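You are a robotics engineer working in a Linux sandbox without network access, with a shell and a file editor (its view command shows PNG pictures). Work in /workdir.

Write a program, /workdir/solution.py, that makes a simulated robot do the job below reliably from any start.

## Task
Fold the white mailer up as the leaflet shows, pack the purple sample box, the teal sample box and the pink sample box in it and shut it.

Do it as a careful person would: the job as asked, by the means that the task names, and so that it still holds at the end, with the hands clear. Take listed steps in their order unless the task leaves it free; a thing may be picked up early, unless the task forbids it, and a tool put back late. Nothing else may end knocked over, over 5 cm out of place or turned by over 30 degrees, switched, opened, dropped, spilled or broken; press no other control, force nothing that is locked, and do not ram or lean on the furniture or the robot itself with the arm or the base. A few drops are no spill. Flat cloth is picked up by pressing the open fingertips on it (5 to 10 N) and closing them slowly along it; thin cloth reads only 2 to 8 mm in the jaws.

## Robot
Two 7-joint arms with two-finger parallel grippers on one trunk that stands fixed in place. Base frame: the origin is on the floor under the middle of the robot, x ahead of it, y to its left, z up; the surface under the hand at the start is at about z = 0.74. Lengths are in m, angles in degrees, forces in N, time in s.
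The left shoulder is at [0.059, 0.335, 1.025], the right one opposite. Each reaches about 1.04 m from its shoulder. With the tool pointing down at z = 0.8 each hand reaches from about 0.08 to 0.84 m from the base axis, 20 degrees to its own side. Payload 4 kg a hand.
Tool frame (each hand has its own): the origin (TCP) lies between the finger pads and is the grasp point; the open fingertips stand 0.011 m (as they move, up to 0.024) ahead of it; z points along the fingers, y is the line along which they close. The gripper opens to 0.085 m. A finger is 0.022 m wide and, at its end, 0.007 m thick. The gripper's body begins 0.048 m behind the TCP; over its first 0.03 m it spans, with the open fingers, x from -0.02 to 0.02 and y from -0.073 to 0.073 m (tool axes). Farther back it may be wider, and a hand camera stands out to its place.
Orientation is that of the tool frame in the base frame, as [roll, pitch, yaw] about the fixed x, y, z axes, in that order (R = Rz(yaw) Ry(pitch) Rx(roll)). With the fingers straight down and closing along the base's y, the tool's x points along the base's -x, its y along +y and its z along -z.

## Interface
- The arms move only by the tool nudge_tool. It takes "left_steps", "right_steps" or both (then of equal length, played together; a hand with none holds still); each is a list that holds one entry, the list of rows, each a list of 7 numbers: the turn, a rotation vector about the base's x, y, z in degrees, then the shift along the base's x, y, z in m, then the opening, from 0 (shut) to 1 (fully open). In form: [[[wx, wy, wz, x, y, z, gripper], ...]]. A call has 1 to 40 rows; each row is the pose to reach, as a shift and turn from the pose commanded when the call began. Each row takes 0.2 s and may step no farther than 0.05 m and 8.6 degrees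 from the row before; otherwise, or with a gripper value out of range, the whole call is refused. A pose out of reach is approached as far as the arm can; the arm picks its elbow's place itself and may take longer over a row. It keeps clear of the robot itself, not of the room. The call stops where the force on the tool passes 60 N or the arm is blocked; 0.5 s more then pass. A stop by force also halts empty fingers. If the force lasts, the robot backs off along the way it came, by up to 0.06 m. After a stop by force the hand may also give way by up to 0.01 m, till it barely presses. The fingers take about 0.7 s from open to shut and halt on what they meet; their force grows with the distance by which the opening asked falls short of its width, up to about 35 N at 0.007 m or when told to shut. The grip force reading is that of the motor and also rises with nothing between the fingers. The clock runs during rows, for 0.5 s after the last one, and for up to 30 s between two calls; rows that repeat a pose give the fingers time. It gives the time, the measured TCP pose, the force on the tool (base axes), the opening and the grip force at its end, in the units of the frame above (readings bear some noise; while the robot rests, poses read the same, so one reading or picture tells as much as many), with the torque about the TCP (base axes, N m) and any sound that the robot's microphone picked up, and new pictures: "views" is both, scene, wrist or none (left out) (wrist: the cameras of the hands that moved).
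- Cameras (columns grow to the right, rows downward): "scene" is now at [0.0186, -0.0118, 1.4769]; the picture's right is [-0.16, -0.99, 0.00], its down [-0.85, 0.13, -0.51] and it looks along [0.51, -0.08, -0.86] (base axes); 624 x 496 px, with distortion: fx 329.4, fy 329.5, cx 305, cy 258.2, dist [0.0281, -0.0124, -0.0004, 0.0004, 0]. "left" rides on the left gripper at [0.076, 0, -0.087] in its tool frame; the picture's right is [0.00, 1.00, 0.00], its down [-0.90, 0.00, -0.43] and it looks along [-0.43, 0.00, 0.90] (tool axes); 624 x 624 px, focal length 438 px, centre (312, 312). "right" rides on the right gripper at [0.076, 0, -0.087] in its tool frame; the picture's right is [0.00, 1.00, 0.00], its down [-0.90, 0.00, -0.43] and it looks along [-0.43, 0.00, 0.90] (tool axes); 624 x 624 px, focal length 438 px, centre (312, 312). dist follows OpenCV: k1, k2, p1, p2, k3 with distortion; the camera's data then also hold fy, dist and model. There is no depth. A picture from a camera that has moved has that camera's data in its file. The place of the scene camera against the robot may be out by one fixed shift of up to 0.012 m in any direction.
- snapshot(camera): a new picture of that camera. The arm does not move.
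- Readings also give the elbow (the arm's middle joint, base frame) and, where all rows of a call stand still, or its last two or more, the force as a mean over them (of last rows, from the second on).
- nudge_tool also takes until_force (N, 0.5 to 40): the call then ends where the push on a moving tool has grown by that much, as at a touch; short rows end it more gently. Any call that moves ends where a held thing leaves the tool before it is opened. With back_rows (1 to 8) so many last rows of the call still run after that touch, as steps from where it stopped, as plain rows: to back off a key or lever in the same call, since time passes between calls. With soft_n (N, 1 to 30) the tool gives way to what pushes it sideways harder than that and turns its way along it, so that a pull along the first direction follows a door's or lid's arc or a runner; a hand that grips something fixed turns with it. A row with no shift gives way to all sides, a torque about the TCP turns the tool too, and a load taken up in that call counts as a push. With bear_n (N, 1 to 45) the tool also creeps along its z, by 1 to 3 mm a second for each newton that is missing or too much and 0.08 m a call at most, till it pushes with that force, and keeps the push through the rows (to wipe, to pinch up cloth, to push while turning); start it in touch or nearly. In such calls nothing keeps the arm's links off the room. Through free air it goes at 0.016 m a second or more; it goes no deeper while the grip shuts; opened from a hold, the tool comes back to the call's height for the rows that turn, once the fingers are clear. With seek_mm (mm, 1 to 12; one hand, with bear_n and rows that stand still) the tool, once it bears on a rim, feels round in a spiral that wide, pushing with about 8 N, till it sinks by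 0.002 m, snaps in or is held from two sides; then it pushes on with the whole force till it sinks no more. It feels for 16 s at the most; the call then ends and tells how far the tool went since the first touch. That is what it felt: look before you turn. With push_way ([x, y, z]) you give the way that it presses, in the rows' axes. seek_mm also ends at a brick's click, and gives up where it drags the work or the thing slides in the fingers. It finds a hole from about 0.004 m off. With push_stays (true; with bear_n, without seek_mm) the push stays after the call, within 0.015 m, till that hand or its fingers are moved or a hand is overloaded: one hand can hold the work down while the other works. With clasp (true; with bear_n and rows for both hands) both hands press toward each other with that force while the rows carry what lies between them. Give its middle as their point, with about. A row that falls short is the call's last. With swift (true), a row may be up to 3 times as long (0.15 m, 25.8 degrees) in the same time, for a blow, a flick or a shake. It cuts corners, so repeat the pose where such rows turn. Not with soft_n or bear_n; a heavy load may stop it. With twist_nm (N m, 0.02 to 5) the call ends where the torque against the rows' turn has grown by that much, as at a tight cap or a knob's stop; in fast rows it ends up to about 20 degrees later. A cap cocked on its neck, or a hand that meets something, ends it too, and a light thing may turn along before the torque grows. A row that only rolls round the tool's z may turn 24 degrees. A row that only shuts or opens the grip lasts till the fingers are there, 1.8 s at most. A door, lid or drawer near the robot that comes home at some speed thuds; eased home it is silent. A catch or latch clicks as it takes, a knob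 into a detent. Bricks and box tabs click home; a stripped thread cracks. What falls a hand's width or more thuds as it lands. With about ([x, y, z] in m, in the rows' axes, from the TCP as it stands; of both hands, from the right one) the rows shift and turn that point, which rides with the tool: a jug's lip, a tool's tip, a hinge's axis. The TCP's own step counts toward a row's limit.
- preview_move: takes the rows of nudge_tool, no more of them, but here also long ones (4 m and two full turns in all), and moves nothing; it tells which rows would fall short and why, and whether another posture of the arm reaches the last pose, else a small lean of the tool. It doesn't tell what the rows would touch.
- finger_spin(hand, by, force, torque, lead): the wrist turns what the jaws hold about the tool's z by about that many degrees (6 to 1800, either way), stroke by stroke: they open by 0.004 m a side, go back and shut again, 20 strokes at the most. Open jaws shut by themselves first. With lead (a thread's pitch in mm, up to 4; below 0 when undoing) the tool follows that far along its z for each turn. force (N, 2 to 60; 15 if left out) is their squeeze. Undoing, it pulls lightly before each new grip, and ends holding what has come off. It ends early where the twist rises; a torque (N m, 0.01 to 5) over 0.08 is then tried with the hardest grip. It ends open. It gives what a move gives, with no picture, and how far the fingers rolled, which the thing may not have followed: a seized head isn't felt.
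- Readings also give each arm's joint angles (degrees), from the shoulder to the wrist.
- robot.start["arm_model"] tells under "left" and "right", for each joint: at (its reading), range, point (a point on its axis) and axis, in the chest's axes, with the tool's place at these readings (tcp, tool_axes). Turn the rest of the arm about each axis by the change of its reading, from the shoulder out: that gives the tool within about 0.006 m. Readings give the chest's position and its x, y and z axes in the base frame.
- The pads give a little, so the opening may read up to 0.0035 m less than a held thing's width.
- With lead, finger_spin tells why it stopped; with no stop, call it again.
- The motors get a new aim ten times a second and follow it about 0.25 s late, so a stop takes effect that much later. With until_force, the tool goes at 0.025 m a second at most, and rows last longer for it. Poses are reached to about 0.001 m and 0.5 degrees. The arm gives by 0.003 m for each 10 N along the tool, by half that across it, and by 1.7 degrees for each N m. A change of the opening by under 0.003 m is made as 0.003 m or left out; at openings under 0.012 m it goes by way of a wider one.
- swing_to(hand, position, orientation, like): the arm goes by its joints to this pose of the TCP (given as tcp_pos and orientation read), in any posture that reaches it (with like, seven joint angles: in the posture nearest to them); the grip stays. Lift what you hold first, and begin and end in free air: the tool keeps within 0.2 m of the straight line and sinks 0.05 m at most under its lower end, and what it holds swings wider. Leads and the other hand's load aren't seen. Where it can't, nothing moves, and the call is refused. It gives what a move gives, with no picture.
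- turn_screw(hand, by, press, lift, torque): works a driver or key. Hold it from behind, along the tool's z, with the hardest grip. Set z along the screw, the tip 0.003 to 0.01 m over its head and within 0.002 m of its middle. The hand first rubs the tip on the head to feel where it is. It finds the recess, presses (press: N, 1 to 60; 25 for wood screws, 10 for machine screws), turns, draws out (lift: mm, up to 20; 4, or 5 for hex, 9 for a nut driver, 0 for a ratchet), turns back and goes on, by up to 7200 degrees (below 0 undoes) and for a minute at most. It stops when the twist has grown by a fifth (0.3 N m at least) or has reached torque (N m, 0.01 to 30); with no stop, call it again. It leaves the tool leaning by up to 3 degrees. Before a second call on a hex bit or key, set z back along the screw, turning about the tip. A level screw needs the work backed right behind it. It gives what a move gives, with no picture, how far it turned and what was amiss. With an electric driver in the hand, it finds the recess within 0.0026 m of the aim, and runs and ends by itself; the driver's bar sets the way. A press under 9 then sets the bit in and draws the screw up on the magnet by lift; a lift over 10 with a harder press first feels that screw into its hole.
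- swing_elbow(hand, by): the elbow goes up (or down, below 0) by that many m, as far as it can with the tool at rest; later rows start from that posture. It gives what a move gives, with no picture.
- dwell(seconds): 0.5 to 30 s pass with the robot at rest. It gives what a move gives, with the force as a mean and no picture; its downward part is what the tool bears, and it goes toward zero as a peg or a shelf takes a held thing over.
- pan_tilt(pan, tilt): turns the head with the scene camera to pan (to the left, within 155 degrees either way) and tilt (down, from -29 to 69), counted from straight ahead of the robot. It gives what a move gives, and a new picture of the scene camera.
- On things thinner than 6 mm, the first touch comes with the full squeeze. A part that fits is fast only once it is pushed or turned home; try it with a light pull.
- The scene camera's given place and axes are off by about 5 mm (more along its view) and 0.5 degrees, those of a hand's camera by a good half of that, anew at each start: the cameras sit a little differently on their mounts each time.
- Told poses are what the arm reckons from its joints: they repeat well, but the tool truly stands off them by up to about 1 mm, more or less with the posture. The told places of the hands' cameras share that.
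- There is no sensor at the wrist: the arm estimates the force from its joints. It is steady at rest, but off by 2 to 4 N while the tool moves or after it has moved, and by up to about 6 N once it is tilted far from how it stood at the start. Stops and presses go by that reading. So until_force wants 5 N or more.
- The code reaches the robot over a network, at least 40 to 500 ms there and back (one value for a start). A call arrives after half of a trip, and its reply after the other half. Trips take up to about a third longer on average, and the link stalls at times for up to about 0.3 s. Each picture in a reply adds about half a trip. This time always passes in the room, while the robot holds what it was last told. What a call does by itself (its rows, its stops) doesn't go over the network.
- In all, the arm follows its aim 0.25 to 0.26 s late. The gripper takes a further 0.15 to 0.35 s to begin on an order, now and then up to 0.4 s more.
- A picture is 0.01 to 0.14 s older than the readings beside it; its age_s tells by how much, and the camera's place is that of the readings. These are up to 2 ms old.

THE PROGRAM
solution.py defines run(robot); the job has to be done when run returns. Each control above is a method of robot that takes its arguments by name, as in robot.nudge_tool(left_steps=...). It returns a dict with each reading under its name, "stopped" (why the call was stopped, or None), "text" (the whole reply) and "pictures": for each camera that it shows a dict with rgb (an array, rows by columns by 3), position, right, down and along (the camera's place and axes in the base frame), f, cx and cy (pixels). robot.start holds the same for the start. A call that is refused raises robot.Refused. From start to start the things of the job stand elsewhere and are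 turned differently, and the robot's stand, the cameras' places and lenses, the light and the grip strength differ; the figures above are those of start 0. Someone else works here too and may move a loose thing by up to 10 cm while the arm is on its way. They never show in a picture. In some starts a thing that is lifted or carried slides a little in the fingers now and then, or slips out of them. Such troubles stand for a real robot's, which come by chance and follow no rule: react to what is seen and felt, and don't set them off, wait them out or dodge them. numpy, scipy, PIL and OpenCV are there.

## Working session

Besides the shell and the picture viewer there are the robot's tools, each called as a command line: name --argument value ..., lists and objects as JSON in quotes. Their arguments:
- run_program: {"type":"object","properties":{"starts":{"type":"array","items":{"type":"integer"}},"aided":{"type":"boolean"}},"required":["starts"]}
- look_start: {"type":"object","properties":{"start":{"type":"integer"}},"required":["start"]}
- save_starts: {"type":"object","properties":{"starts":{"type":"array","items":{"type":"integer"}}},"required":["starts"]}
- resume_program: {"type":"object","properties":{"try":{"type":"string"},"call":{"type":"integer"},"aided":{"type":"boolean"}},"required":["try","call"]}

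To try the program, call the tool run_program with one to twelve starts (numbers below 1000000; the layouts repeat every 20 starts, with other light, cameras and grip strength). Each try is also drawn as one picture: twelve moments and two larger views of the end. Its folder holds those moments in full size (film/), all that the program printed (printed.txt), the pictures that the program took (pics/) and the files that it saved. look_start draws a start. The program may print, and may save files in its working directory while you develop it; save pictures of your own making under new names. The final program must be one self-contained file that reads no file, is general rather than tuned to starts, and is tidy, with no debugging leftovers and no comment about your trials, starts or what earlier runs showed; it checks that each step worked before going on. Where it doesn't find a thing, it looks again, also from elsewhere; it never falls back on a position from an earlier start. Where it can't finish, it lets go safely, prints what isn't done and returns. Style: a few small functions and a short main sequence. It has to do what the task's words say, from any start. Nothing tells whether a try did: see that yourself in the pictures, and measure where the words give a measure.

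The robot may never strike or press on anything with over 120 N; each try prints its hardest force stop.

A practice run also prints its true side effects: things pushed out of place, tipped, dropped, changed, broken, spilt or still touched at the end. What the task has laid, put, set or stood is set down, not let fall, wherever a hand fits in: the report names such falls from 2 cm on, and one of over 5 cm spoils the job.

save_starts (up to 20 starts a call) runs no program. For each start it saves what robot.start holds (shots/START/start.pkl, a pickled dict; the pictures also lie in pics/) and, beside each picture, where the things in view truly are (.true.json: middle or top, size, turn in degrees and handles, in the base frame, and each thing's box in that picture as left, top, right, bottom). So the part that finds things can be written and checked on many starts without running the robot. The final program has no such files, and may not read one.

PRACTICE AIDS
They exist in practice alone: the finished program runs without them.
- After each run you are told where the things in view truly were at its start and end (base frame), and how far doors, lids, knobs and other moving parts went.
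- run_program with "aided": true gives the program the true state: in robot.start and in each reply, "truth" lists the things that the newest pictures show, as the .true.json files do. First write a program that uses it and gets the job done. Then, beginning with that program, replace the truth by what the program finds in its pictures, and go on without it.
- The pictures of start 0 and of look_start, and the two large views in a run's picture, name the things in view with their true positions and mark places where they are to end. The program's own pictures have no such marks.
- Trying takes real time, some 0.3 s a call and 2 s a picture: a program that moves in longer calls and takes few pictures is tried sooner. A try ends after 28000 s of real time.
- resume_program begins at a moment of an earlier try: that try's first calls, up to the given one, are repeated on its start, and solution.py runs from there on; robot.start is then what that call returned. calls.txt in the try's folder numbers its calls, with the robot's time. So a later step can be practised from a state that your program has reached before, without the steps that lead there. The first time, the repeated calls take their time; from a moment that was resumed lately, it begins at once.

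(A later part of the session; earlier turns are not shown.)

```bash
cd /workdir; cat dev/c_steps.py
```

```text
# ---------------------------------------------------------------- moves that the steps share

def park(g, role, hand=tool(90)):
    """Take a hand up and out to its side, and give the arm a fresh posture for its next step."""
    if g.opening(role) > g.at(role)[2] + 1.5 and g.at(role)[2] < 60:
        g.go(role, [(*g.at(role)[:2], min(85, g.opening(role) + 20))])
    tip, turn, _ = g.at(role)
    home, wound = vec(role * 240, -10, 230), g.reply[g.name(role) + '_joint angles'][6]
    unwound = tool(np.degrees(np.arctan2(turn[1, 0], turn[0, 0])) - role * (wound - np.clip(wound, -110, 110)))
    rise = [[*tip[:2], max(tip[2] + 20, 100)]] if tip[2] < 150 else []
    g.go(role, rise + [(home, unwound, 0)])
    g.swing(role, home, hand)


def ready(g, hand, holder):
    for role in sorted((WORK, HOLD), key=lambda role: -g.at(role)[0][2]):
        park(g, role, hand if role == WORK else holder)


def bear(g, role, force):
    """Lean on the card till the hand feels about this force (NaN: any along that axis)."""
    for _ in range(5):
        missing = np.nan_to_num(force - g.force(role))
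        if abs(missing).max() > 3:
            g.go(role, [g.at(role)[0] - np.clip(missing / (2, 2, 2.2), -8, 8)], step=5)


def pin(g, x, y, hand, gap, force):
    """Press the card down on the table with the holding hand, braced against the push that is to come."""
    down = vec(x, y, CARD + resting(hand, gap))
    g.go(HOLD, [(down + 110 * Z, hand, gap), down + 7 * Z])
    g.go(HOLD, [down - force[2] / 3 * Z], step=6)
    bear(g, HOLD, force)


def raise_hands(g):
    for role in (WORK, HOLD):
        tip = g.at(role)[0]
        g.go(role, [[*tip[:2], max(tip[2], 290)]])
    for role in (WORK, HOLD):
        g.swing(role, [role * 300, -10, 300], tool(90))


def both_views(g, x, y, hand):
    """Pictures of both hands' cameras from high up: the right hand is posed as given, the left as its mirror image."""
    hands = {WORK: hand, HOLD: hand * [[-1], [1], [1]] * [1, -1, 1]}
    ready(g, hands[WORK], hands[HOLD])
    for role in hands:
        g.go(role, [([role * 240, -10, 300], hands[role], 85), [role * x, y, 300]])
    return [g.picture(g.name(role)) for role in hands]


def side_views(g, y=-70):
    return both_views(g, 150, y, leaning(20, 14, -12))


# ---------------------------------------------------------------- looking

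def sight_blank(g):
    """Roughly where the flat blank lies, by the camera on the head."""
    raise_hands(g)
    for turn in (None, (0, 60), (30, 55), (-30, 55)):
        if turn:
            g.note(g.robot.pan_tilt(pan=turn[0], tilt=turn[1]))
        pictures = [g.picture('scene')]
        pose = search_pose(pictures, AHEAD, g.bends, 322, 56, 14)
        pose = search_pose(pictures, pose, g.bends, 16, 6, 4)
        if clarity(pictures, pose, g.bends) > 0.4:
            return pose
    raise Failed('the flat mailer is not in sight')


def survey(g):
    """Find the blank, and learn from views of it from opposite sides how the hands' cameras sit."""
    for _ in range(3):
        g.pose, pictures = sight_blank(g), []
        for role in (WORK, HOLD):
            for camera in (90 - 60 * role, 90 + 120 * role):
                g.swing(role, [role * 240, -10, 300], tool(camera))
                g.go(role, [(vec(0, 40, 190) + 20 * tool(camera)[:, 0], tool(camera), 85)])
                pictures.append(g.picture(g.name(role)))
                g.go(role, [[role * 240, -10, 300]])
            park(g, role)
        pictures += side_views(g)
        g.pose, _ = refine(pictures, search_pose(pictures, g.pose, g.bends, 36, 7.2, 6), g.bends,
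                           [g.mounts[name] for name in HANDS.values()], (10, 8, 6, 4, 3, 2, 2))
        if min(clarity([picture], g.pose, g.bends) for picture in pictures) > 0.65:
            return
    raise Failed('the hand cameras do not show the flat mailer clearly')


def look(g, expected):
    """See where the mailer is, how its creases are bent and which samples it holds."""
    for y, reach in ((-70, 28), (-70, 120), (-110, 120), (-20, 200)):
        with suppress(Failed):
            pictures = side_views(g, y)
            pose, bends = track(pictures, g.pose, g.bends, expected, reach)
            if clarity(pictures, pose, bends) > 0.5:
                break
        expected = {**{panel: g.bends[panel] for panel in list(PANELS)[1:]}, **expected}
    else:
        raise Failed('the mailer is not in sight')
    g.pose, g.bends = pose, bends
    g.shut = bends['lid'] > 78 and flush(pictures, pose)
    turn, origin = g.frame()
    g.packed = {name for name, sample in SAMPLES.items() for place, _ in sightings(pictures, sample, turn, origin + CARD * Z)
                if abs(place[0]) < 75 and abs(place[1]) < 50}


def until(g, done, step, *details, **expected):
    """Repeat a step till a look at the mailer shows that it has worked; expected are the bends that it should leave."""
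    what = ' '.join((step.__name__.replace('_', ' '), *details))
    for _ in range(5):
        if done():
            return
        try:
            step(g, *details)
        except Failed as why:
            print(f'{what} was cut short: {why}')
        look(g, {g.real(panel.replace('_', ' ')): bend for panel, bend in expected.items()})
    if not done():
        raise Failed(f'{what} did not work')


# ---------------------------------------------------------------- folding

def pry(g, panel, edge, hand):
    """Take a flat panel up to 60 degrees with the side of the shut fingers.

    A hard push on its edge lifts it by friction and cracks the crease. It springs back half of the way, and the
    fingers then get under it.
    """
    def beside(bend, off):
        return spot_on(panel, {panel: bend}, *edge) + vec(*PANELS[panel][2], 0) * (11 + off)
    g.go(WORK, [beside(0, 7) + 80 * Z, beside(0, 7) + 8 * Z])
    if g.bend(panel) < 18:
        g.go(WORK, [beside(0, 7), beside(0, -12)], step=5)
        g.go(WORK, [beside(bend, np.interp(bend, [15, 40], [-12, -9])) for bend in range(3, 64, 3)])
        g.go(WORK, [beside(63, 42), beside(0, 10) + 3 * Z])
    g.go(WORK, [beside(bend, 0) - 17 * Z for bend in range(20, 61, 4)], step=8)


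def raise_front(g):
    hand, holder = tool(90), tool(0, 40, 180)
    ready(g, hand, holder)
    pin(g, -12, 64, holder, 85, (0, 5, 42))
    pry(g, 'front', (30, -119), hand)
    arc = [against('front', {'front': bend}, (30, -104), hand) for bend in range(65, 114, 8)]
    g.go(WORK, arc + arc[:0:-1] + [[30, -100, 90]])


def push_front(g, end=149, seconds=4):
    """Bend the front wall so far over that it springs back to just short of upright."""
    hand = tool(90)
    hold_side(g, hand)
    arc = [against('front', {'front': bend}, (-25, -106), hand) for bend in np.linspace(g.bend('front') - 12, end, 16)]
    g.go(WORK, [arc[0] + vec(0, -10, 90), arc[0] - 5 * Y] + arc)
    for _ in range(2):
        g.go(WORK, [g.at(WORK)[0] + arc[-1] - g.tip(WORK)])
    g.wait(seconds)
    g.go(WORK, arc[:3:-2] + [[-25, -90, 100]])


def right_front(g):
    """Stand the front wall up again: leaning out, it would lift its ears against the ridges."""
    push_front(g, 91, 1)


def lift_back(g):
    """Swing the back wall and the lid up by friction on the side edge of the tuck flap."""
    hand, holder = tool(0, 8, 270), tool(285)
    def beside(bend, off):
        return spot_on('tuck', {'back': bend}, 85 + off, 243) + Z * (resting(hand) - np.interp(bend, [0, 8, 70], [2.5, 1, 5]))
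    ready(g, hand, holder)
    pin(g, -15, -15, holder, 85, (-4, 0, 42))
    g.go(WORK, [beside(0, 7) + 80 * Z, beside(0, 7) + 8 * Z])
    g.go(WORK, [beside(0, 7), beside(0, -12)], step=4)
    g.go(WORK, [beside(bend, -12) for bend in [*np.arange(0.5, 8.1, 0.5), *range(9, 20, 2), *range(20, 91, 3)]])
    g.wait(2)
    g.go(WORK, [beside(bend, -12) for bend in range(85, 54, -5)] + [beside(55, 50), [200, 100, 160]])


def hold_side(g, hand=tool(0)):
    holder = tool(180, 10, 180)
    ready(g, hand, holder)
    pin(g, -186, 8, holder, 70, (0, 0, 32))


def push_back(g, end=144, seconds=5):
    """Reach behind the tuck flap and swing the back wall forward with it."""
    def behind(bend):
        hand = blend(bend, [(45, 10, 45, 3), (100, 20, 12, 14)])
        return against('tuck', {'back': bend}, (50, 245), hand), hand
    start = round(g.bend('back')) - 14
    hold_side(g)
    tip, hand = behind(start)
    g.go(WORK, [(tip + vec(130, 0, 40), hand), tip + 80 * X] + [behind(bend) for bend in np.linspace(start, end, 19)])
    g.wait(seconds)
    g.go(WORK, [behind(bend) for bend in np.linspace(end, 62, 11)] + [behind(62)[0] + 130 * X])


def right_back(g):
    push_back(g, 98, 1)


EAR_STROKES = (  # the ear, the bend below which it needs the stroke, and keys of x, y, camera azimuth, lean x, lean y
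    ('right back ear', 36, [(122, 98, 15, 38, 6), (127, 80, 15, 36, 7), (130, 63, 15, 36, 11),
                            (128, 48, 15, 36, 14), (123, 37, 15, 38, 15), (115, 27, 15, 38, 17), (106, 20, 15, 39, 18)]),
    ('right back ear', 76, [(160, 27, 175, 3, -14), (137, 25, 175, 4, -14), (122, 14, 175, 4, -13), (109, 11, 175, 3, -12),
                            (88, 13, 170, 2, -12), (77, 15, 165, 1, -13), (66, 19, 160, 0, -15), (54, 26, 155, 0, -18)]),
    ('right front ear', 76, [(128, -102, 90, 2, -3), (128, -69, 90, 2, -3), (128, -49, 120, 4, -3),
                             (119, -31, 160, 8, 3), (98, -19, 195, 10, 6), (76, -18, 210, 8, 4), (56, -28, 225, 6, 3)]),
)
EARS = ('right back ear', 'right front ear')


def fold_ears(g):
    """Sweep both ears of a side far into the tray, low down so that their walls don't give way instead."""
    hold_side(g)
    for ear, needed, keys in EAR_STROKES:
        if g.bend(ear) < needed:
            hands = [leaning(*key[2:]) for key in keys]
            path = [(vec(*key[:2], CARD + 4 + resting(hand)), hand) for key, hand in zip(keys, hands)]
            park(g, WORK, tool(keys[0][2]))
            g.go(WORK, [(path[0][0] - 130 * hands[0][:, 2], hands[0]), path[0][0] - 25 * hands[0][:, 2]])
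            g.go(WORK, path, step=7)
            g.wait(4)
            g.go(WORK, path[-2:-4:-1] + [path[-3][0] - 80 * hands[-3][:, 2], [190, 0, 110]])


def hold_floor(g):
    holder = tool(180, 10, 180)
    ready(g, tool(0), holder)
    pin(g, -45, -10, holder, 0, (-6, 0, 42))


def raise_side(g):
    hold_floor(g)
    pry(g, 'right inner', (220, -12), tool(0))
    arc = [against('right inner', {'right outer': bend, 'right top': 10, 'right inner': 52}, (203, -12), tool(0))
           for bend in range(2, 95, 4)]
    g.go(WORK, arc)
    g.wait(3)
    g.go(WORK, arc[:7:-2] + [[190, -12, 110]])


def on_inner_wall(outer, top, inner, x):
    return spot_on('right inner', {'right outer': outer, 'right top': top, 'right inner': inner}, x, -12)


def on_ridge(top):
    return on_inner_wall(90, top, min(45, 90 - top), 170) + vec(10 - top / 30, 0, -3 - top / 7)


def crease_ridge(g):
    """Push the side wall upright close to its ridge, and press that flat."""
    def behind(outer):
        hand = blend(outer, [(45, 0, 20, 0), (90, 0, 0, 0)])
        return on_inner_wall(outer, 6, 34, 170) + 11 * hand[:, 0], hand
    tip, hand = behind(36)
    g.go(WORK, [(tip + vec(35, 0, 30), hand)] + [behind(outer) for outer in (*range(36, 87, 6), 90)])
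    g.go(WORK, [on_ridge(top) for top in (10, 20, 28, *range(40, 91, 10))], step=3)
    bear(g, WORK, (np.nan, np.nan, 38))
    g.wait(4)
    g.go(WORK, [[82, -12, 70], [110, -12, 95], [140, -12, 125]], step=15)


def hold_back(g):
    """Hold the back wall just short of upright by its far ear: down till that meets the floor, and a little back.

    Leaning out, the wall would lift its other ear against the ridge; leaning in, it would be under the ridge itself.
    """
    def on_ear(bend):
        return spot_on('left back ear', {'back': bend, 'left back ear': 88}, -126, 92, CARD / 2), tool(270, bend - start, 270)
    start = g.bend('back')
    tip, hand = on_ear(start)
    ready(g, tool(0), hand)
    g.go(HOLD, [(tip + vec(-10, -15, 110), hand, 32), tip + 35 * Z])
    g.go(HOLD, [tip, (tip, hand, 0)], step=8)
    if not 0.5 < g.opening(HOLD) < 6:
        raise Failed('the ear is not between the fingers')
    g.go(HOLD, [on_ear(bend) for bend in np.linspace(start, 91, 6)])
    bear(g, HOLD, (np.nan, np.nan, 17))
    tip, hand = on_ear(87.5)
    tip[2] += g.tip(HOLD)[2] - on_ear(92)[0][2]
    g.go(HOLD, [(tip - 2 * Z, hand)])
    g.go(HOLD, [g.at(HOLD)[0] + tip - g.tip(HOLD)])


def rolling(outer, inner, slack=0):
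    """One finger rides on the inner wall and the other one backs the outer wall, with the walls at these slopes."""
    hand = blend(inner, [(114, 90, 15, -5), (165, 90, 22, -10), (205, 90, 14, -12), (230, 90, 7, -15), (250, 90, 0, -17)])
    across = hand[:, 1] * np.sign(hand[0, 1])
    top = np.interp(inner - outer, [75, 145, 180], [45, 82, 68])
    finger = on_inner_wall(outer, top, inner - outer - top, 199) + vec(0, -8, 11 * hand[2, 0])
    gap = min(80, (spot_on('right outer', {'right outer': outer}, 151, finger[1]) - finger) @ across + slack)
    return finger + across * gap / 2, hand, gap


def roll_over(g):
    """Stand the outer wall up before the inner one dips, or that would drag the ears along."""
    tip, hand, gap = rolling(42, 114, 40)
    g.go(WORK, [(tip + vec(15, 0, 40), hand, gap), tip + 5 * X, rolling(50, 140, 35), rolling(55, 160, 25), rolling(58, 170, 8)], step=12)
    g.go(WORK, [rolling(outer, np.interp(outer, [58, 90], [170, 180])) for outer in range(58, 91, 4)])
    g.go(WORK, [rolling(90, inner) for inner in range(183, 226, 3)])
    g.go(WORK, [rolling(90, inner) for inner in range(228, 271, 3)])


def pinch_wall(g):
    """Pinch the double wall till its tabs have slid along the floor to their slots, and draw them down into those."""
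    tip, hand, _ = rolling(90, 270)
    if g.opening(WORK) > 58:
        raise Failed('the side wall is stuck between the fingers')
    for _ in range(4):
        g.go(WORK, [(tip, hand, 0)])
        if g.opening(WORK) < 11.5:
            for depth in (12, 17, 21, 24):
                if not g.clicks and g.force(WORK)[2] < 42:
                    g.go(WORK, [tip - depth * Z], step=3)
            g.go(WORK, [tip - 4 * Z])
            break
        g.go(WORK, [(tip, hand, 16)])
    g.go(WORK, [(tip - 3 * Z, hand, 45)])
    g.go(WORK, [tip + 60 * Z], step=20)


def seat_tabs(g):
    g.go(WORK, [([82, -10, 85], tool(60, 5, 270), 0), [82, -10, 70]])
    g.go(WORK, [[82, -10, 52]], step=4)
    g.go(WORK, [[82, -10, 100]])


def roll_side(g):
    g.clicks = 0
    if g.bend('right outer') < 80:
        (hold_back if g.bend('left outer') < 80 else hold_floor)(g)
        if g.bend('right top') + g.bend('right inner') < 60:
            crease_ridge(g)
        roll_over(g)
    else:
        hold_floor(g)
        tip, hand, _ = rolling(90, 270)
        g.go(WORK, [(tip + 70 * Z, hand, 55), tip + 12 * Z])
    pinch_wall(g)
    seat_tabs(g)


def nearer_side(g, x, y):
    """The side whose hand has the shorter way to this spot on its own side of the mailer."""
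    def way(side):
        return np.linalg.norm(g.pose[:2] + rot(Z, g.pose[2])[:2, :2] @ (side * x, y) - g.arms[HANDS[side]].points[1, :2])
    return min(HANDS, key=way)


def fold_tray(g):
    g.side = far = -nearer_side(g, 40, -120)
    until(g, lambda: g.bend('front') > 40, raise_front, front=53)
    until(g, lambda: g.bend('front') > 84.5, push_front, front=87)
    g.side = near = nearer_side(g, 250, 245)
    until(g, lambda: g.bend('back') > 25, lift_back, back=38)
    until(g, lambda: g.bend('back') > 64, push_back, back=77)
    for g.side in (-near, near):
        until(g, lambda: min(map(g.bend, EARS)) > 76, fold_ears, right_back_ear=88, right_front_ear=88, back=60, front=81)
    until(g, lambda: g.bend('back') > 72, right_back, back=77)
    g.side = far
    until(g, lambda: g.bend('front') > 83, right_front, front=86)
    for g.side in (1, -1):
        until(g, lambda: g.bend('right outer') > 40, raise_side, right_outer=50, right_inner=29)
        g.clicks = 0
        until(g, lambda: g.clicks and g.bend('right outer') > 84, roll_side, right_outer=90, right_top=93, right_inner=86,
              front=89, back=88, right_front_ear=90, right_back_ear=90)
```

```bash
cd /workdir; ls runs/078_start58; sed -n 25,70p runs/078_start58/moves.txt | cut -c1-220; cat dev/x_dev.py
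```

```text
calls.txt
film
film.png
log.txt
moves.txt
pics
printed.txt
rec_0005.pkl
rec_0008.pkl
rec_0012.pkl
rec_0018.pkl
rec_0022.pkl
rec_0032.pkl
rec_0033.pkl
rec_0053.pkl
rec_0054.pkl
rec_0074.pkl
rec_0075.pkl
rec_0095.pkl
rec_0096.pkl
rec_0116.pkl
rec_0117.pkl
rec_0137.pkl
rec_0138.pkl
solution.py
states.txt
86 [278] pry:12 R p[  30.5 -158.2    7.1] e[  0.5 -18.2   4.1] F[-0.3 -0.4 -0.3] g0
87 [282] pry:13 R p[  30.2 -117.8   41.6] e[  0.2 -17.7   3.7] F[-0.9 -1.1 -1.5] g0
88 [286] raise_front:6 R p[  30.3 -119.    94.2] e[  0.3 -19.    4.2] F[-0.6 -0.7 -0.4] g0
101 [330] pin:3 L p[-11.8  63.4  17.1] e[ 0.2 -0.6 -0. ] F[ 0.4 -2.3 -0.9] g85
102 [332] pin:4 L p[-11.6  63.5   9.6] e[ 0.4 -0.5 13.5] F[-3.9  0.  33.4] g86
103 [333] bear:5 L p[-11.6  63.4   9.6] e[ 2.4  1.9 17.5] F[ 0.9  4.7 42.3] g86
104 [336] pry:8 R p[  29.6 -138.6    7.6] e[-0.4 -1.6 -0.4] F[-0.5 -0.2  0.1] g0
105 [337] pry:10 R p[  30.5 -137.6    3.9] e[  0.5 -19.6   3.9] F[-0.7 -0.5 -0.1] g0
106 [342] pry:11 R p[  29.9 -107.8   61.2] e[ -0.1 -19.6   4.7] F[-0.7 -1.3 -2.1] g0
107 [344] pry:12 R p[  30.5 -159.8    7.2] e[  0.5 -19.8   4.2] F[ 0.1 -1.3  0.3] g0
108 [347] pry:13 R p[  29.5 -119.6   42. ] e[ -0.5 -19.5   4.1] F[ 0.5  0.  -0.9] g0
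109 [351] raise_front:6 R p[  30.3 -119.5   94.1] e[  0.3 -19.5   4.1] F[-0.4 -1.4 -1.7] g0
122 [396] pin:3 L p[-12.4  63.3  17. ] e[-0.4 -0.7 -0.1] F[-0.1 -1.1 -0.1] g85
123 [397] pin:4 L p[-12.1  63.5   9.8] e[-0.1 -0.5 13.8] F[-4.9 -0.8 34.8] g86
124 [398] bear:5 L p[-12.1  63.    9.7] e[ 2.3  2.  16.9] F[ 0.9  3.4 41.4] g86
125 [401] pry:8 R p[  30.  -138.2    8.2] e[ 0.  -1.2  0.2] F[-0.1 -0.3 -0.5] g0
126 [402] pry:10 R p[  30.5 -138.1    4.2] e[  0.5 -20.1   4.2] F[ 0.  -0.4 -0.1] g0
127 [407] pry:11 R p[  30.1 -107.8   61. ] e[  0.1 -19.6   4.5] F[-0.3 -0.6 -1.5] g0
128 [409] pry:12 R p[  29.8 -160.1    7.4] e[ -0.2 -20.1   4.4] F[-0.6 -0.4 -0.1] g0
129 [412] pry:13 R p[  30.2 -119.5   42.4] e[  0.2 -19.5   4.5] F[-0.2 -0.1 -1.6] g0
130 [416] raise_front:6 R p[  30.4 -119.6   94.1] e[  0.4 -19.6   4.1] F[ 0.4 -0.9 -1.7] g0

# ---- development aids
import pickle,base64,builtins
def print(*a):
    with open('log.txt','a') as f: builtins.print(*a,file=f)
    if not str(a[0]).startswith((' ','#')) or ECHO: builtins.print(*a)
ECHO=False
np.set_printoptions(precision=1,suppress=True,linewidth=200)
TN={'front wall':'front','back wall':'back','tuck flap':'tuck'}
def tname(n):
    n=n[13:]; return TN.get(n,n.replace(' wall top',' top').replace(' wall','').replace('lid wing','wing'))
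def abbr(n): return ''.join(w[0] for w in n.split()).upper() if ' ' in n else n
THINGS={}; VERBOSE=False
def parse(T):
    B={tname(n):t['now'] for n,t in T.items() if n.startswith('white mailer ') and 'now' in t}
    m=T.get('white mailer'); new=None
    if m:
        for n,t in T.items():
            if n.endswith(' ear') and n.split()[-2] not in B:
                a=np.array(t['axis']); a=a*np.sign(a[2]) if abs(a[2])>.3 else None
                if a is not None: B[n.split()[-2]]=np.degrees(np.arctan2(a[2],a@rot(Z,m['yaw'])[:,1]*(1 if 'back' in n else -1)))
        new=vec(m['centre'][0]*1000,m['centre'][1]*1000,m['yaw'])
    for side in HANDS.values():
        t=T.get(f'white mailer {side} wall top'); u=T.get(f'white mailer {side} inner wall')
        if side+' outer' not in B and m and (t or u):
            q=rot(Z,-m['yaw'])@(np.array((t or u)['pivot'])-m['centre'])*1000
            if not t: q-=7*vec(np.sign(q[0])*np.cos(np.radians(50+B.get(side+' top',40))),0,np.sin(np.radians(50+B.get(side+' top',40))))*(q[2]<58)+vec(-6.9*np.sign(q[0]),0,0)*(q[2]>=58)
            B[side+' outer']=np.degrees(np.arctan2(q[2],abs(q[0])-88.2))
    P=[(np.array(T['white mailer '+n]['pivot'][:2])*1000,q) for n,q in (('left outer wall',(-88.3,0)),('right outer wall',(88.3,0)),('front wall',(0,-56.5)),('back wall',(0,56.4))) if 'white mailer '+n in T]
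    ax=[np.degrees(np.arctan2(*(np.array(T['white mailer '+n]['axis'][:2])[::-1])))+d for n,d in (('left outer wall',-90),('right outer wall',90),('front wall',180),('back wall',0)) if 'white mailer '+n in T]
    if m:
        P+=[(new[:2].copy(),(0,0))]
        if ax: new[2]+=np.clip(np.mean([(a-new[2]+180)%360-180 for a in ax]),-.5,.5)*0.6
    elif ax: new=vec(0,0,np.mean([(a+270)%360-360+90 for a in ax])-0)
    if new is not None: new[:2]=np.mean([p-rot(Z,new[2])[:2,:2]@q for p,q in P],0)
    return new,B
class Loud:
    def __init__(s,r): s.r=r; s.start=r.start; s.Refused=r.Refused; s.n=0
    def __getattr__(s,k):
        def f(**a):
            r=getattr(s.r,k)(**a); s.n+=1; s.last=r
            extra=[l for l in r['text'].split('\n') if l.strip() and not l.startswith(('clock','left_','right_','chest','head','left joints','right joints','left joint','right joint')) and 'swing' not in l[:12]]
            extra=[l for l in extra if not l.startswith('stops so far')]
            if extra and k not in('snapshot','preview_move'): print(f'   ! {s.n} {k}',' | '.join(extra).replace('the commanded pose is now the measured one','RESET').replace('the held thing left the tool','LEFT').replace('approached as far as the arm can','')[:200])
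            return r
        return f
def mark(g,tag):
    d={k:v for k,v in g.__dict__.items() if k not in('robot','reply','arms')}; d['n']=g.robot.n
    open('states.txt','a').write(f"{tag} {g.robot.n} {base64.b64encode(pickle.dumps(d)).decode()}\n")
import sys,time
_picture,_go,_look,_survey,_init,_on_table,_in_hand,_clarity=Rig.picture,Rig.go,look,survey,Rig.__init__,on_table,in_hand,clarity
RECENT=[]; QS=[]
def picture(g,camera):
    who=sys._getframe(1).f_code.co_name
    p=_picture(g,camera); T={t['name']:t for t in g.robot.last.get('truth') or []}; THINGS.update(T); RECENT.append(T)
    P=dict(p.data); P['rgb']=cv2.imencode('.png',np.ascontiguousarray(P['rgb']))[1]
    pickle.dump(dict(tag=who,pictures={camera:P},truth=T,pose=g.pose,bends=dict(g.bends),side=g.side,mounts=g.mounts,extra=EXPECT[0],hands={h:g.reading(h) for h in HANDS.values()}),open(f'rec_{g.robot.n:04d}.pkl','wb'))
    return p
EXPECT=[None]
def go(g,role,points,step=40):
    f=sys._getframe(1); who=f.f_code.co_name
    try: _go(g,role,points,step)
    finally:
        if who not in('park','both_views','survey','raise_hands','go'):
            open('moves.txt','a').write(f"{g.robot.n} [{g.reply['clock']:.0f}] {who}:{f.f_lineno-f.f_code.co_firstlineno} {g.name(role)[0].upper()} p{g.tip(role)} e{g.tip(role)-g.at(role)[0]} F{g.force(role)} g{g.opening(role):.0f}\n")
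def clarity(*a):
    QS.append(_clarity(*a)); return QS[-1]
def report(g,tag,before,t0):
    T={}
    for t in RECENT[-2:]: T.update(t)
    o=''
    if T:
        new,B=parse(T); o=f" | err {g.pose-new if new is not None else ''} "+' '.join(f"{abbr(n)}{g.bends[n]-v:+.0f}" for n,v in B.items() if abs(g.bends[n]-v)>3.5)
        for n in g.packed:
            t=T.get(n+' sample box')
            if t and tag.startswith('pack'): o+=f" {n[:2]}{rot(Z,-g.pose[2])@(np.array(t['centre'])*1000-vec(*g.pose[:2],740))}t{t['tilt']}"
    print(f"## {tag} {g.robot.n} {g.reply['clock']:.0f}s cpu{time.process_time()-t0:.0f} q{'/'.join(f'{q:.2f}' for q in QS)} {g.pose}",' '.join(f"{abbr(n)}={v:.0f}" for n,v in g.bends.items() if abs(v-before[n])>2.5),''.join(n[:2] for n in sorted(g.packed)),'SHUT' if g.shut else '',o)
    QS.clear(); mark(g,tag)
def look(g,expected):
    f=sys._getframe(1); before=dict(g.bends); t0=time.process_time(); EXPECT[0]=expected
    try: _look(g,expected)
    finally: report(g,f.f_locals.get('what','look').replace(' ','_')+str(g.side),before,t0)
def survey(g):
    if g.robot.n: return
    t0=time.process_time(); _survey(g); report(g,'survey',g.bends,t0)
def on_table(g,pictures,sample):
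    r=_on_table(g,pictures,sample); print('    seen',g.robot.n,r and (r[0],round(r[1]))); return r
def in_hand(g,sample):
    r=_in_hand(g,sample); print('    in hand',g.robot.n,r); return r
def init(g,robot):
    resumed='arm_model' not in robot.start or robot.start['clock']>0
    if 'arm_model' not in robot.start: robot.start['arm_model']=ARM_MODEL
    _init(g,Loud(robot))
    if resumed and STATE:
        d=pickle.loads(base64.b64decode(STATE)); g.robot.n=d.pop('n'); g.__dict__.update(d)
Rig.picture,Rig.go,Rig.__init__=picture,go,init
ARM_MODEL={'left': {'at': [-6.16, 29.62, -39.26, 81.16, 18.81, 75.91, 145.96], 'range': [[-175.0, 175.0], [-126.0, 126.0], [-175.0, 175.0], [2.0, 145.0], [-175.0, 175.0], [-117.0, 117.0], [-175.0, 175.0]], 'point': [[0.06, 0.33, -0.1284], [0.0594, 0.3353, 0.0], [0.1621, 0.3528, 0.1829], [0.2625, 0.3587, 0.3678], [0.4271, 0.2404, 0.3188], [0.5122, 0.1828, 0.2929], [0.5119, 0.1828, 0.1255]], 'axis': [[0.0, 0.0, -1.0], [-0.1073, 0.9942, 0.0], [0.4914, 0.053, 0.8693], [0.464, 0.8288, -0.3128], [0.8038, -0.5423, -0.2445], [0.5593, 0.829, -0.0001], [-0.001, 0.0006, -1.0]], 'slides': [False, False, False, False, False, False, False], 'tcp': [0.5118, 0.1828, -0.0166], 'tool_axes': [[-1.0, -0.0006, 0.001], [-0.0006, 1.0, 0.0006], [-0.001, 0.0006, -1.0]]}, 'right': {'at': [-14.08, 31.9, -50.1, 84.35, 24.77, 75.3, 141.96], 'range': [[-175.0, 175.0], [-126.0, 126.0], [-175.0, 175.0], [2.0, 145.0], [-175.0, 175.0], [-117.0, 117.0], [-175.0, 175.0]], 'point': [[0.06, -0.33, -0.1284], [0.0587, -0.3352, 0.0], [0.165, -0.3684, 0.1786], [0.2698, -0.3905, 0.3598], [0.4256, -0.2613, 0.3095], [0.5061, -0.198, 0.2826], [0.506, -0.1978, 0.1151]], 'axis': [[0.0, 0.0, 1.0], [0.2432, 0.97, 0.0], [-0.5126, 0.1285, -0.8489], [-0.4757, 0.7806, 0.4054], [-0.7618, -0.596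, 0.2538], [-0.6162, 0.7876, 0.0003], [0.0001, -0.0002, 1.0]], 'slides': [False, False, False, False, False, False, False], 'tcp': [0.506, -0.1978, -0.0269], 'tool_axes': [[-1.0, 0.0, 0.0001], [0.0, 1.0, 0.0002], [-0.0001, 0.0002, -1.0]]}}
```

```bash
cd /workdir; cat dev/d_close.py dev/w_samples.py
```

```text
# ---------------------------------------------------------------- packing

GRIP = 5    # height of the fingertips over a sample's bottom
LANE = 250  # x from which on a hand can swing past the open lid


def on_table(g, pictures, sample):
    """Where a sample lies outside the tray, or None. The green table round it tells it from the things next door."""
    turn, origin = g.frame()
    for place, yaw in sightings(pictures, sample, turn, origin):
        ring = (place + 55 * np.c_[COMPASS.T, 0 * COMPASS[0]]) @ turn.T + origin
        if any(np.mean(picture.read(ring, picture.green)[0] > 0.1) > 0.2 for picture in pictures):
            return place, yaw


def seek(g, sample):
    """Look for a sample behind and before the tray, and turn to the side that it lies on."""
    for x, y in ((200, 130), (200, -90), (320, 20), (150, 200)):
        pictures = both_views(g, x, y, tool(90, 15, 270))
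        seen = on_table(g, pictures, sample)
        if seen:
            g.side *= 1 if seen[0][0] > 0 else -1
            return on_table(g, pictures, sample)
    raise Failed('it is not in sight')


def grips(sample, middle, yaw):
    """The ways to take a sample: the fingertips' place and the hand's turn."""
    for turn in range(0, 360, 90 if sample.size[0] == sample.size[1] else 180):
        hand = tool(yaw + turn + 270)
        yield middle + GRIP * Z + sample.ahead * hand[:, 0], rot(-hand[:, 1], sample.lean) @ hand


def awkwardness(g, tip, hand):
    """A grip is better if it is within reach, leaves the wrist unwound and keeps off the lid and the leaflet."""
    place, eased = g.to_base(WORK, tip, hand, 0)
    tilt = np.linalg.norm(rotvec(g.from_base(place, eased, 0)[1] @ hand.T))
    wound = abs(g.arms[g.name(WORK)].inverse(place, eased, 25)[6])
    body = tip + [(100, 0, -113), (100, 0, -150), (-57, 0, -113), (0, 73, -70), (0, -73, -70), (80, 0, -190)] @ hand.T
    room = np.linalg.norm(np.maximum(abs(body) - (135, 62, 235), 0), axis=1).min()
    return tilt + max(0, wound - 150) + max(0, 45 - room) + 4 * eased[0, 0]


def take(g, sample):
    """Come down on a sample, aiming anew at each height, and grip it."""
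    tip, hand = min(grips(sample, *seek(g, sample)), key=lambda grip: awkwardness(g, *grip))
    ready(g, tool(90), tool(90))
    g.swing(WORK, [max(tip[0], LANE), tip[1], 180], hand)
    for height in (150, 60, 20):
        g.go(WORK, [(tip + height * Z, hand, 85)])
        seen = on_table(g, [g.picture(g.name(WORK))], sample)
        if not seen or np.linalg.norm(seen[0] - tip) > sample.ahead + 20:
            raise Failed('it has moved')
        tip, hand = max(grips(sample, *seen), key=lambda grip: grip[1][:, 0] @ hand[:, 0])
    g.go(WORK, [(tip + 17 * Z, hand, sample.size[0] + 16), tip, (tip, hand, sample.size[0] - 10)], step=8)


def check_hold(g, sample):
    if abs(g.opening(WORK) - sample.size[0]) > 5:
        raise Failed('it is not between the fingers')


def in_hand(g, sample):
    """How far a held sample sits off its planned place, in its own axes, or None if its print does not show."""
    check_hold(g, sample)
    name = g.name(WORK)
    place, hand = g.reading(name)
    turn = hand @ tool(270, sample.lean, 270).T
    origin = place + hand[:, 2] * tip_ahead(g.gap[name]) + turn @ (0, sample.ahead, -GRIP)
    return next((place * (0, 1, 1) for place, _ in sightings([g.picture(name)], sample, turn, origin, held=True)), None)


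def let_down(g, lowest):
    """Lower what the working hand holds till it rests on something, and let go of it."""
    free = g.force(WORK)[2]
    while g.at(WORK)[0][2] > lowest + 0.5 and g.force(WORK)[2] - free < 7:
        tip = g.at(WORK)[0]
        g.go(WORK, [[*tip[:2], max(lowest, tip[2] - 4)]])
    tip, hand, _ = g.at(WORK)
    g.go(WORK, [(tip + np.sign(tip[0]) * X, hand, g.opening(WORK) + 7)])
    g.go(WORK, [tip - 20 * hand[:, 2]], step=5)
    g.go(WORK, [tip - 80 * hand[:, 2]])


def carry(g, sample, seat):
    """Bring a held sample to just over its place, allowing for a slide in the fingers; gives the height to land at."""
    outward = np.sign(sample.target[0] * g.side)
    tilt, half = rot(Y, -outward * sample.inward), outward * sample.size[0] / 2
    edge = vec(sample.target[0] * g.side - half, sample.target[1], CARD + 1.5)
    tip, hand = edge + tilt @ vec(half, -sample.ahead, GRIP), tool(270, sample.lean, 270)
    x, y, _ = g.at(WORK)[0]
    g.go(WORK, [[x, y, 35], [x, y, 150], [max(x, LANE), y, 150]])
    check_hold(g, sample)
    g.swing(WORK, [LANE, -40, 150], hand)
    check_hold(g, sample)
    g.go(WORK, [([tip[0], -40, 125], tilt @ hand)])
    now = in_hand(g, sample)
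    if now is not None and seat is not None and np.linalg.norm(now - seat) > 4:
        tip -= tilt @ np.clip(now - seat, -10, 10)
    g.go(WORK, [tip + vec(-6 * outward, -8, 85), tip + vec(0, -2, 35), tip + 20 * Z])
    check_hold(g, sample)
    return tip[2]


def pack(g, name):
    sample = SAMPLES[name]
    take(g, sample)
    seat = in_hand(g, sample)
    if seat is not None and np.linalg.norm(seat) > 9:
        raise Failed('it sits badly between the fingers')
    try:
        let_down(g, carry(g, sample, seat))
    except Failed:
        if g.opening(WORK) > g.at(WORK)[2] + 5:
            let_down(g, GRIP)
        raise
    g.go(WORK, [[0, -30, 150], ([100, -30, 200], tool(235))])


# ---------------------------------------------------------------- shutting

def steady(g, hand):
    """Keep the tray from sliding: the holding hand bears on the far ridge, clear of the lid's way."""
    holder = tool(180, 25, 180)
    ready(g, hand, holder)
    g.go(HOLD, [([-110, -20, 110], holder, 40), [-93, -20, 72]])
    g.go(HOLD, [[-93, -20, 47]], step=6)


def behind_wing(bend):
    hand = blend(bend, [(0, 0, 18, 0), (60, 0, 20, -3), (110, 10, 14, -14), (160, 20, 5, -30)])
    bends = {'back': 89, 'lid': 10 * np.cos(np.radians(bend)), 'right wing': bend}
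    return against('right wing', bends, (121, 172), hand), hand


def fold_wing(g):
    tip, hand = behind_wing(-25)
    steady(g, hand)
    g.go(WORK, [tip + vec(70, 0, 50), tip + 35 * X, tip] + [behind_wing(bend) for bend in range(-15, 166, 9)])
    g.wait(4)
    g.go(WORK, [behind_wing(bend) for bend in range(160, 109, -10)] + [behind_wing(110)[0] - 25 * Y, [110, -50, 150]])


def on_flap(lid, tuck, spot):
    """The fingertips bear on the tuck flap: on its edge while it points up, else with a corner on its face."""
    bends = {'back': 90, 'lid': lid, 'tuck': tuck}
    if lid + tuck < 90:
        return spot_on('tuck', bends, 0, 288) + 3 * Y
    return spot_on('tuck', bends, 0, spot) - 11 * Y


def crease_flap(g):
    """Bow the upright lid forward by the flap's edge, and press along the lid till the flap buckles over."""
    steady(g, tool(90))
    top = on_flap(g.bend('back') + g.bend('lid') - 90, g.bend('tuck'), 274)
    g.go(WORK, [[200, 40, 270], top + 35 * Z, top + 6 * Z])
    g.go(WORK, [top - 4 * Z], step=3)
    path = [(4, 2, 4), (8, 5, 4), (9, 15, 4), (10, 25, 4), (11, 40, 2), (12, 60, 2), (12, 76, 2), (12, 88, 2), (10, 106, 2)]
    g.go(WORK, [on_flap(lid, tuck, 274) - depth * Z for lid, tuck, depth in path if tuck > g.bend('tuck')], step=4)
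    g.wait(4)
    g.go(WORK, [on_flap(10, tuck, 274) for tuck in (95, 80)] + [[0, -20, 245]], step=10)


def on_lid(lid):
    return against('lid', {'back': 90, 'lid': lid}, (0, np.interp(lid, [20, 80], [212, 208])), tool(90))


def crease_lid(g):
    steady(g, tool(90))
    arc = [on_lid(lid) for lid in np.linspace(g.bend('lid') - 12, 86, 20)]
    g.go(WORK, [[200, 40, 250], [*arc[0][:2], 245]] + arc)
    g.wait(4)
    g.go(WORK, [on_lid(lid) for lid in range(80, 44, -5)] + [on_lid(45) + 35 * Z])


def tuck_in(g):
    """Push the flap back under the lid till its edge is past the front wall, and draw it down behind that."""
    steady(g, tool(90))
    first = on_flap(g.bend('lid'), g.bend('tuck'), 268)
    path = [(60, 72), (60, 85), (58, 98), (55, 106), (54, 114), (59, 114), (65, 113), (70, 108)]
    g.go(WORK, [first + vec(120, 0, 65), first + 45 * Z, first + 5 * Z])
    g.go(WORK, [first] + [on_flap(*bends, 268) for bends in path], step=5)
    g.go(WORK, [g.at(WORK)[0] + vec(0, -15, 3), [0, -80, 160]], step=10)


def press_lid(g):
    ready(g, tool(90), tool(90))
    g.go(WORK, [[0, -20, 170], on_lid(60) + 10 * Z])
    g.go(WORK, [on_lid(lid) for lid in range(60, 91, 5)] + [on_lid(90) - 4 * Z], step=5)
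    g.wait(4)
    g.go(WORK, [on_lid(90) + 60 * Z])


def shut(g):
    for g.side in (-1, 1):
        until(g, lambda: g.bend('right wing') > 89, fold_wing, right_wing=97)
    g.side = nearer_side(g, 0, 0)
    until(g, lambda: g.bend('tuck') > 50, crease_flap, tuck=61, lid=4)
    until(g, lambda: g.bend('lid') > 42, crease_lid, lid=50)
    until(g, lambda: g.bend('tuck') > 85, tuck_in, lid=72, tuck=101)
    until(g, lambda: g.shut, press_lid, lid=91, tuck=89)


# ---------------------------------------------------------------- the job

def run(robot):
    g = Rig(robot)
    try:
        survey(g)
        fold_tray(g)
        for name in SAMPLES:
            until(g, lambda: name in g.packed, pack, name)
        shut(g)
        print('The mailer is folded, packed and shut.')
    except (Failed, robot.Refused) as why:
        print(f'Not done, the mailer is not shut (packed: {", ".join(g.packed) or "nothing"}): {why}')
        with suppress(Failed, robot.Refused):
            ready(g, tool(90), tool(90))


def flush(pictures, pose):
    """Whether each camera sees the dark slit along the far side of the lid, which a lid that stands up would hide."""
    turn, origin = rot(Z, pose[2]), vec(*pose[:2], TABLE)
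    def slit(picture):
        far = -np.sign((picture.eye - origin) @ turn[:, 0])
        probes = np.array([[(far * x, y, 64) for y in range(-42, -20, 3)] for x in np.arange(72, 84.1, 0.5)])
        light = picture.read(probes @ turn.T + origin, picture.light)[0].mean(1)
        return light.min() < 0.8 * min(light[:light.argmin() + 1].max(), light[light.argmin():].max())
    return all(map(slit, pictures))


# ---------------------------------------------------------------- seeing the samples

class Sample(NamedTuple):
    size: tuple    # along the tray's x and y
    frame: tuple   # of the field inside the line that is printed on its top
    tint: complex  # how green + how brown * j
    target: tuple  # its place in the tray
    ahead: float   # how far in front of its middle it is gripped
    lean: float    # of the hand, to the front
    inward: float  # how far it is tilted as it is set down, to keep the outer finger off the wall


SAMPLES = {
    'purple': Sample((45, 70), (30.7, 53.3), -0.48 - 0.25j, (-39, 16), 0, 15, 20),
    'teal': Sample((50, 50), (34, 37.4), 0.37 - 0.8j, (33, 26), 5, 15, 12),
    'pink': Sample((60, 40), (46, 27.3), -0.25 + 0.22j, (22, -24), 10, -4, 10),
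}
THICK = 17
COMPASS = rot(Z, np.arange(0, 360, 10)[:, None])[:, :2, 0].T


def patches(picture, sample, whole):
    """Outlines of the patches that have a sample's colour: whole ones, or as parted by the printed line."""
    share = (picture.green + 1j * picture.brown) / sample.tint
    mask = np.uint8((share.real > 0.45) & (abs(share.imag) < 0.4 * share.real))
    for change in (cv2.MORPH_CLOSE, cv2.MORPH_OPEN) if whole else ():
        mask = cv2.morphologyEx(mask, change, np.ones((5, 5), np.uint8))
    outlines = cv2.findContours(mask, cv2.RETR_LIST, cv2.CHAIN_APPROX_SIMPLE)[0]
    return [outline[:, 0] for outline in outlines if cv2.contourArea(outline, True) < -400]


def fit_shape(picture, outline, points, turn, origin, firmness):
    """Misfit, place and yaw of a shape that fills an outline and stands on the plane of this frame, or near it."""
    lens, eye = picture.data, (picture.eye - origin) @ turn
    sight = vec(*(outline.mean(0) - (lens['cx'], lens['cy'])) / lens['f'], 1) @ picture.axes @ turn
    depth = (THICK - eye[2]) / min(sight[2], -0.1)
    extent = (outline @ COMPASS).max(0) + 0.5
    def misfits(values):
        pixels = picture.pixels((points @ (rot([*values[3:5], 0], 1) @ rot(Z, values[5])).T + values[:3]) @ turn.T + origin)
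        over = (extent - (pixels @ COMPASS).max(0)) * depth / lens['f']
        return np.r_[np.maximum(over, np.arcsinh(over)), values[2:5] * firmness]
    fits = [least_squares(misfits, [*(eye + depth * sight)[:2], 0, 0, 0, yaw], max_nfev=12) for yaw in (0, 45, 90, 135)]
    best = min(fits, key=lambda fit: fit.cost)
    return np.sqrt(np.mean(best.fun ** 2)), best.x[:3], best.x[5]


def sightings(pictures, sample, turn, origin, held=False):
    """Places and yaws at which a sample may be, the likeliest first.

    One that lies is known by its outline; one that is held by its print, as the fingers take on its colour.
    """
    layers = [(sample.frame, THICK)] if held else [(sample.size, THICK), (sample.size, 9), (vec(*sample.size) - 2.4, 0)]
    points = np.array([(x * size[0] / 2, y * size[1] / 2, z) for size, z in layers for x in (-1, 1) for y in (-1, 1)])
    fits = [fit_shape(picture, outline, points, turn, origin, vec(0.05, 0.3, 0.1) if held else 10)
            for picture in pictures for outline in patches(picture, sample, not held)]
    return [fit[1:] for fit in sorted(fits, key=lambda fit: fit[0]) if fit[0] < (0.8 if held else 2)]
```

```bash
cd /workdir; cat runs/078_start58/log.txt | cut -c1-250; head -14 runs/078_start58/moves.txt; sed -n 30,45p runs/078_start58/calls.txt | cut -c1-200; ls -d runs/*start18* runs/*start38* runs/*start58*
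```

```text
## survey 33 104s cpu4 q0.74/0.85/0.91/0.83/0.92/0.89/0.91 [311.4  57.  -94.3]    
   ! 42 nudge_tool right hand out of reach, : row 2 (row 2: the arm would meet the robot's body; short by 0.004 m and 0.0 degrees)
## raise_front1 54 170s cpu4 q0.92 [310.4  57.7 -94.1]    
   ! 63 nudge_tool right hand out of reach, : row 2 (row 2: the arm would meet the robot's body; short by 0.004 m and 0.0 degrees)
## raise_front1 75 236s cpu4 q0.92 [309.8  58.5 -94. ]    
   ! 84 nudge_tool right hand out of reach, : row 2 (row 2: the arm would meet the robot's body; short by 0.004 m and 0.0 degrees)
## raise_front1 96 304s cpu4 q0.92 [308.9  59.2 -94. ]    
   ! 105 nudge_tool right hand out of reach, : row 2 (row 2: the arm would meet the robot's body; short by 0.005 m and 0.0 degrees)
## raise_front1 117 369s cpu4 q0.92 [308.5  60.3 -93.8]    
   ! 126 nudge_tool right hand out of reach, : row 2 (row 2: the arm would meet the robot's body; short by 0.004 m and 0.0 degrees)
## raise_front1 138 435s cpu4 q0.92 [307.9  61.2 -93.7]    
Not done, the mailer is not shut (packed: nothing): raise front did not work
38 [130] pin:3 L p[-11.4  64.   17.4] e[ 0.6 -0.   0.3] F[-0.2 -1.2 -1.1] g85
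39 [132] pin:4 L p[-11.8  64.4   9.6] e[ 0.2  0.4 13.5] F[-4.2 -0.4 32.6] g86
40 [133] bear:5 L p[-11.8  64.3   9.6] e[ 2.3  3.  17.9] F[-1.3  3.2 41.5] g86
41 [137] pry:8 R p[  29.8 -136.7    7.5] e[-0.2  0.3 -0.5] F[-0.7 -1.4 -1. ] g0
42 [138] pry:10 R p[  29.8 -136.6    3.8] e[ -0.2 -18.6   3.8] F[-0.4 -1.1 -0.3] g0
43 [143] pry:11 R p[  29.6 -106.3   60.1] e[ -0.4 -18.1   3.6] F[-1.1 -0.9 -1.2] g0
44 [144] pry:12 R p[  29.7 -158.8    6.6] e[ -0.3 -18.8   3.6] F[-1.   0.  -0.5] g0
45 [148] pry:13 R p[  29.4 -118.8   41.9] e[ -0.6 -18.7   4. ] F[ 0.3 -1.1 -0.7] g0
46 [151] raise_front:6 R p[  30.  -119.1   94. ] e[  0.  -19.1   4. ] F[-0.7 -0.9 -0.8] g0
59 [197] pin:3 L p[-12.3  64.1  17.6] e[-0.3  0.1  0.5] F[ 0.4 -1.4 -1.1] g85
60 [198] pin:4 L p[-12.5  63.7   9.8] e[-0.5 -0.3 13.8] F[-3.1 -0.4 34.3] g86
61 [200] bear:5 L p[-12.4  63.5   9.8] e[ 1.1  2.2 17.2] F[-0.5  3.4 40. ] g86
62 [202] pry:8 R p[  29.9 -138.6    8.2] e[-0.1 -1.6  0.2] F[-1.  -0.5  0.1] g0
63 [203] pry:10 R p[  30.9 -137.8    3.6] e[  0.9 -19.8   3.6] F[-0.7  0.1  0.2] g0
30 102.0 s nudge_tool
31 104.3 s nudge_tool
32 104.6 s snapshot
33 105.1 s snapshot
34 109.3 s nudge_tool
35 113.8 s swing_to
36 116.6 s nudge_tool
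37 127.7 s swing_to
38 130.4 s nudge_tool
39 132.0 s nudge_tool
40 133.1 s nudge_tool
41 136.7 s nudge_tool
42 137.9 s nudge_tool
43 142.8 s nudge_tool
44 144.4 s nudge_tool
45 147.6 s nudge_tool
runs/052_start18
runs/060_start18
runs/078_start58ls: cannot access 'runs/*start38*': No such file or directory
```

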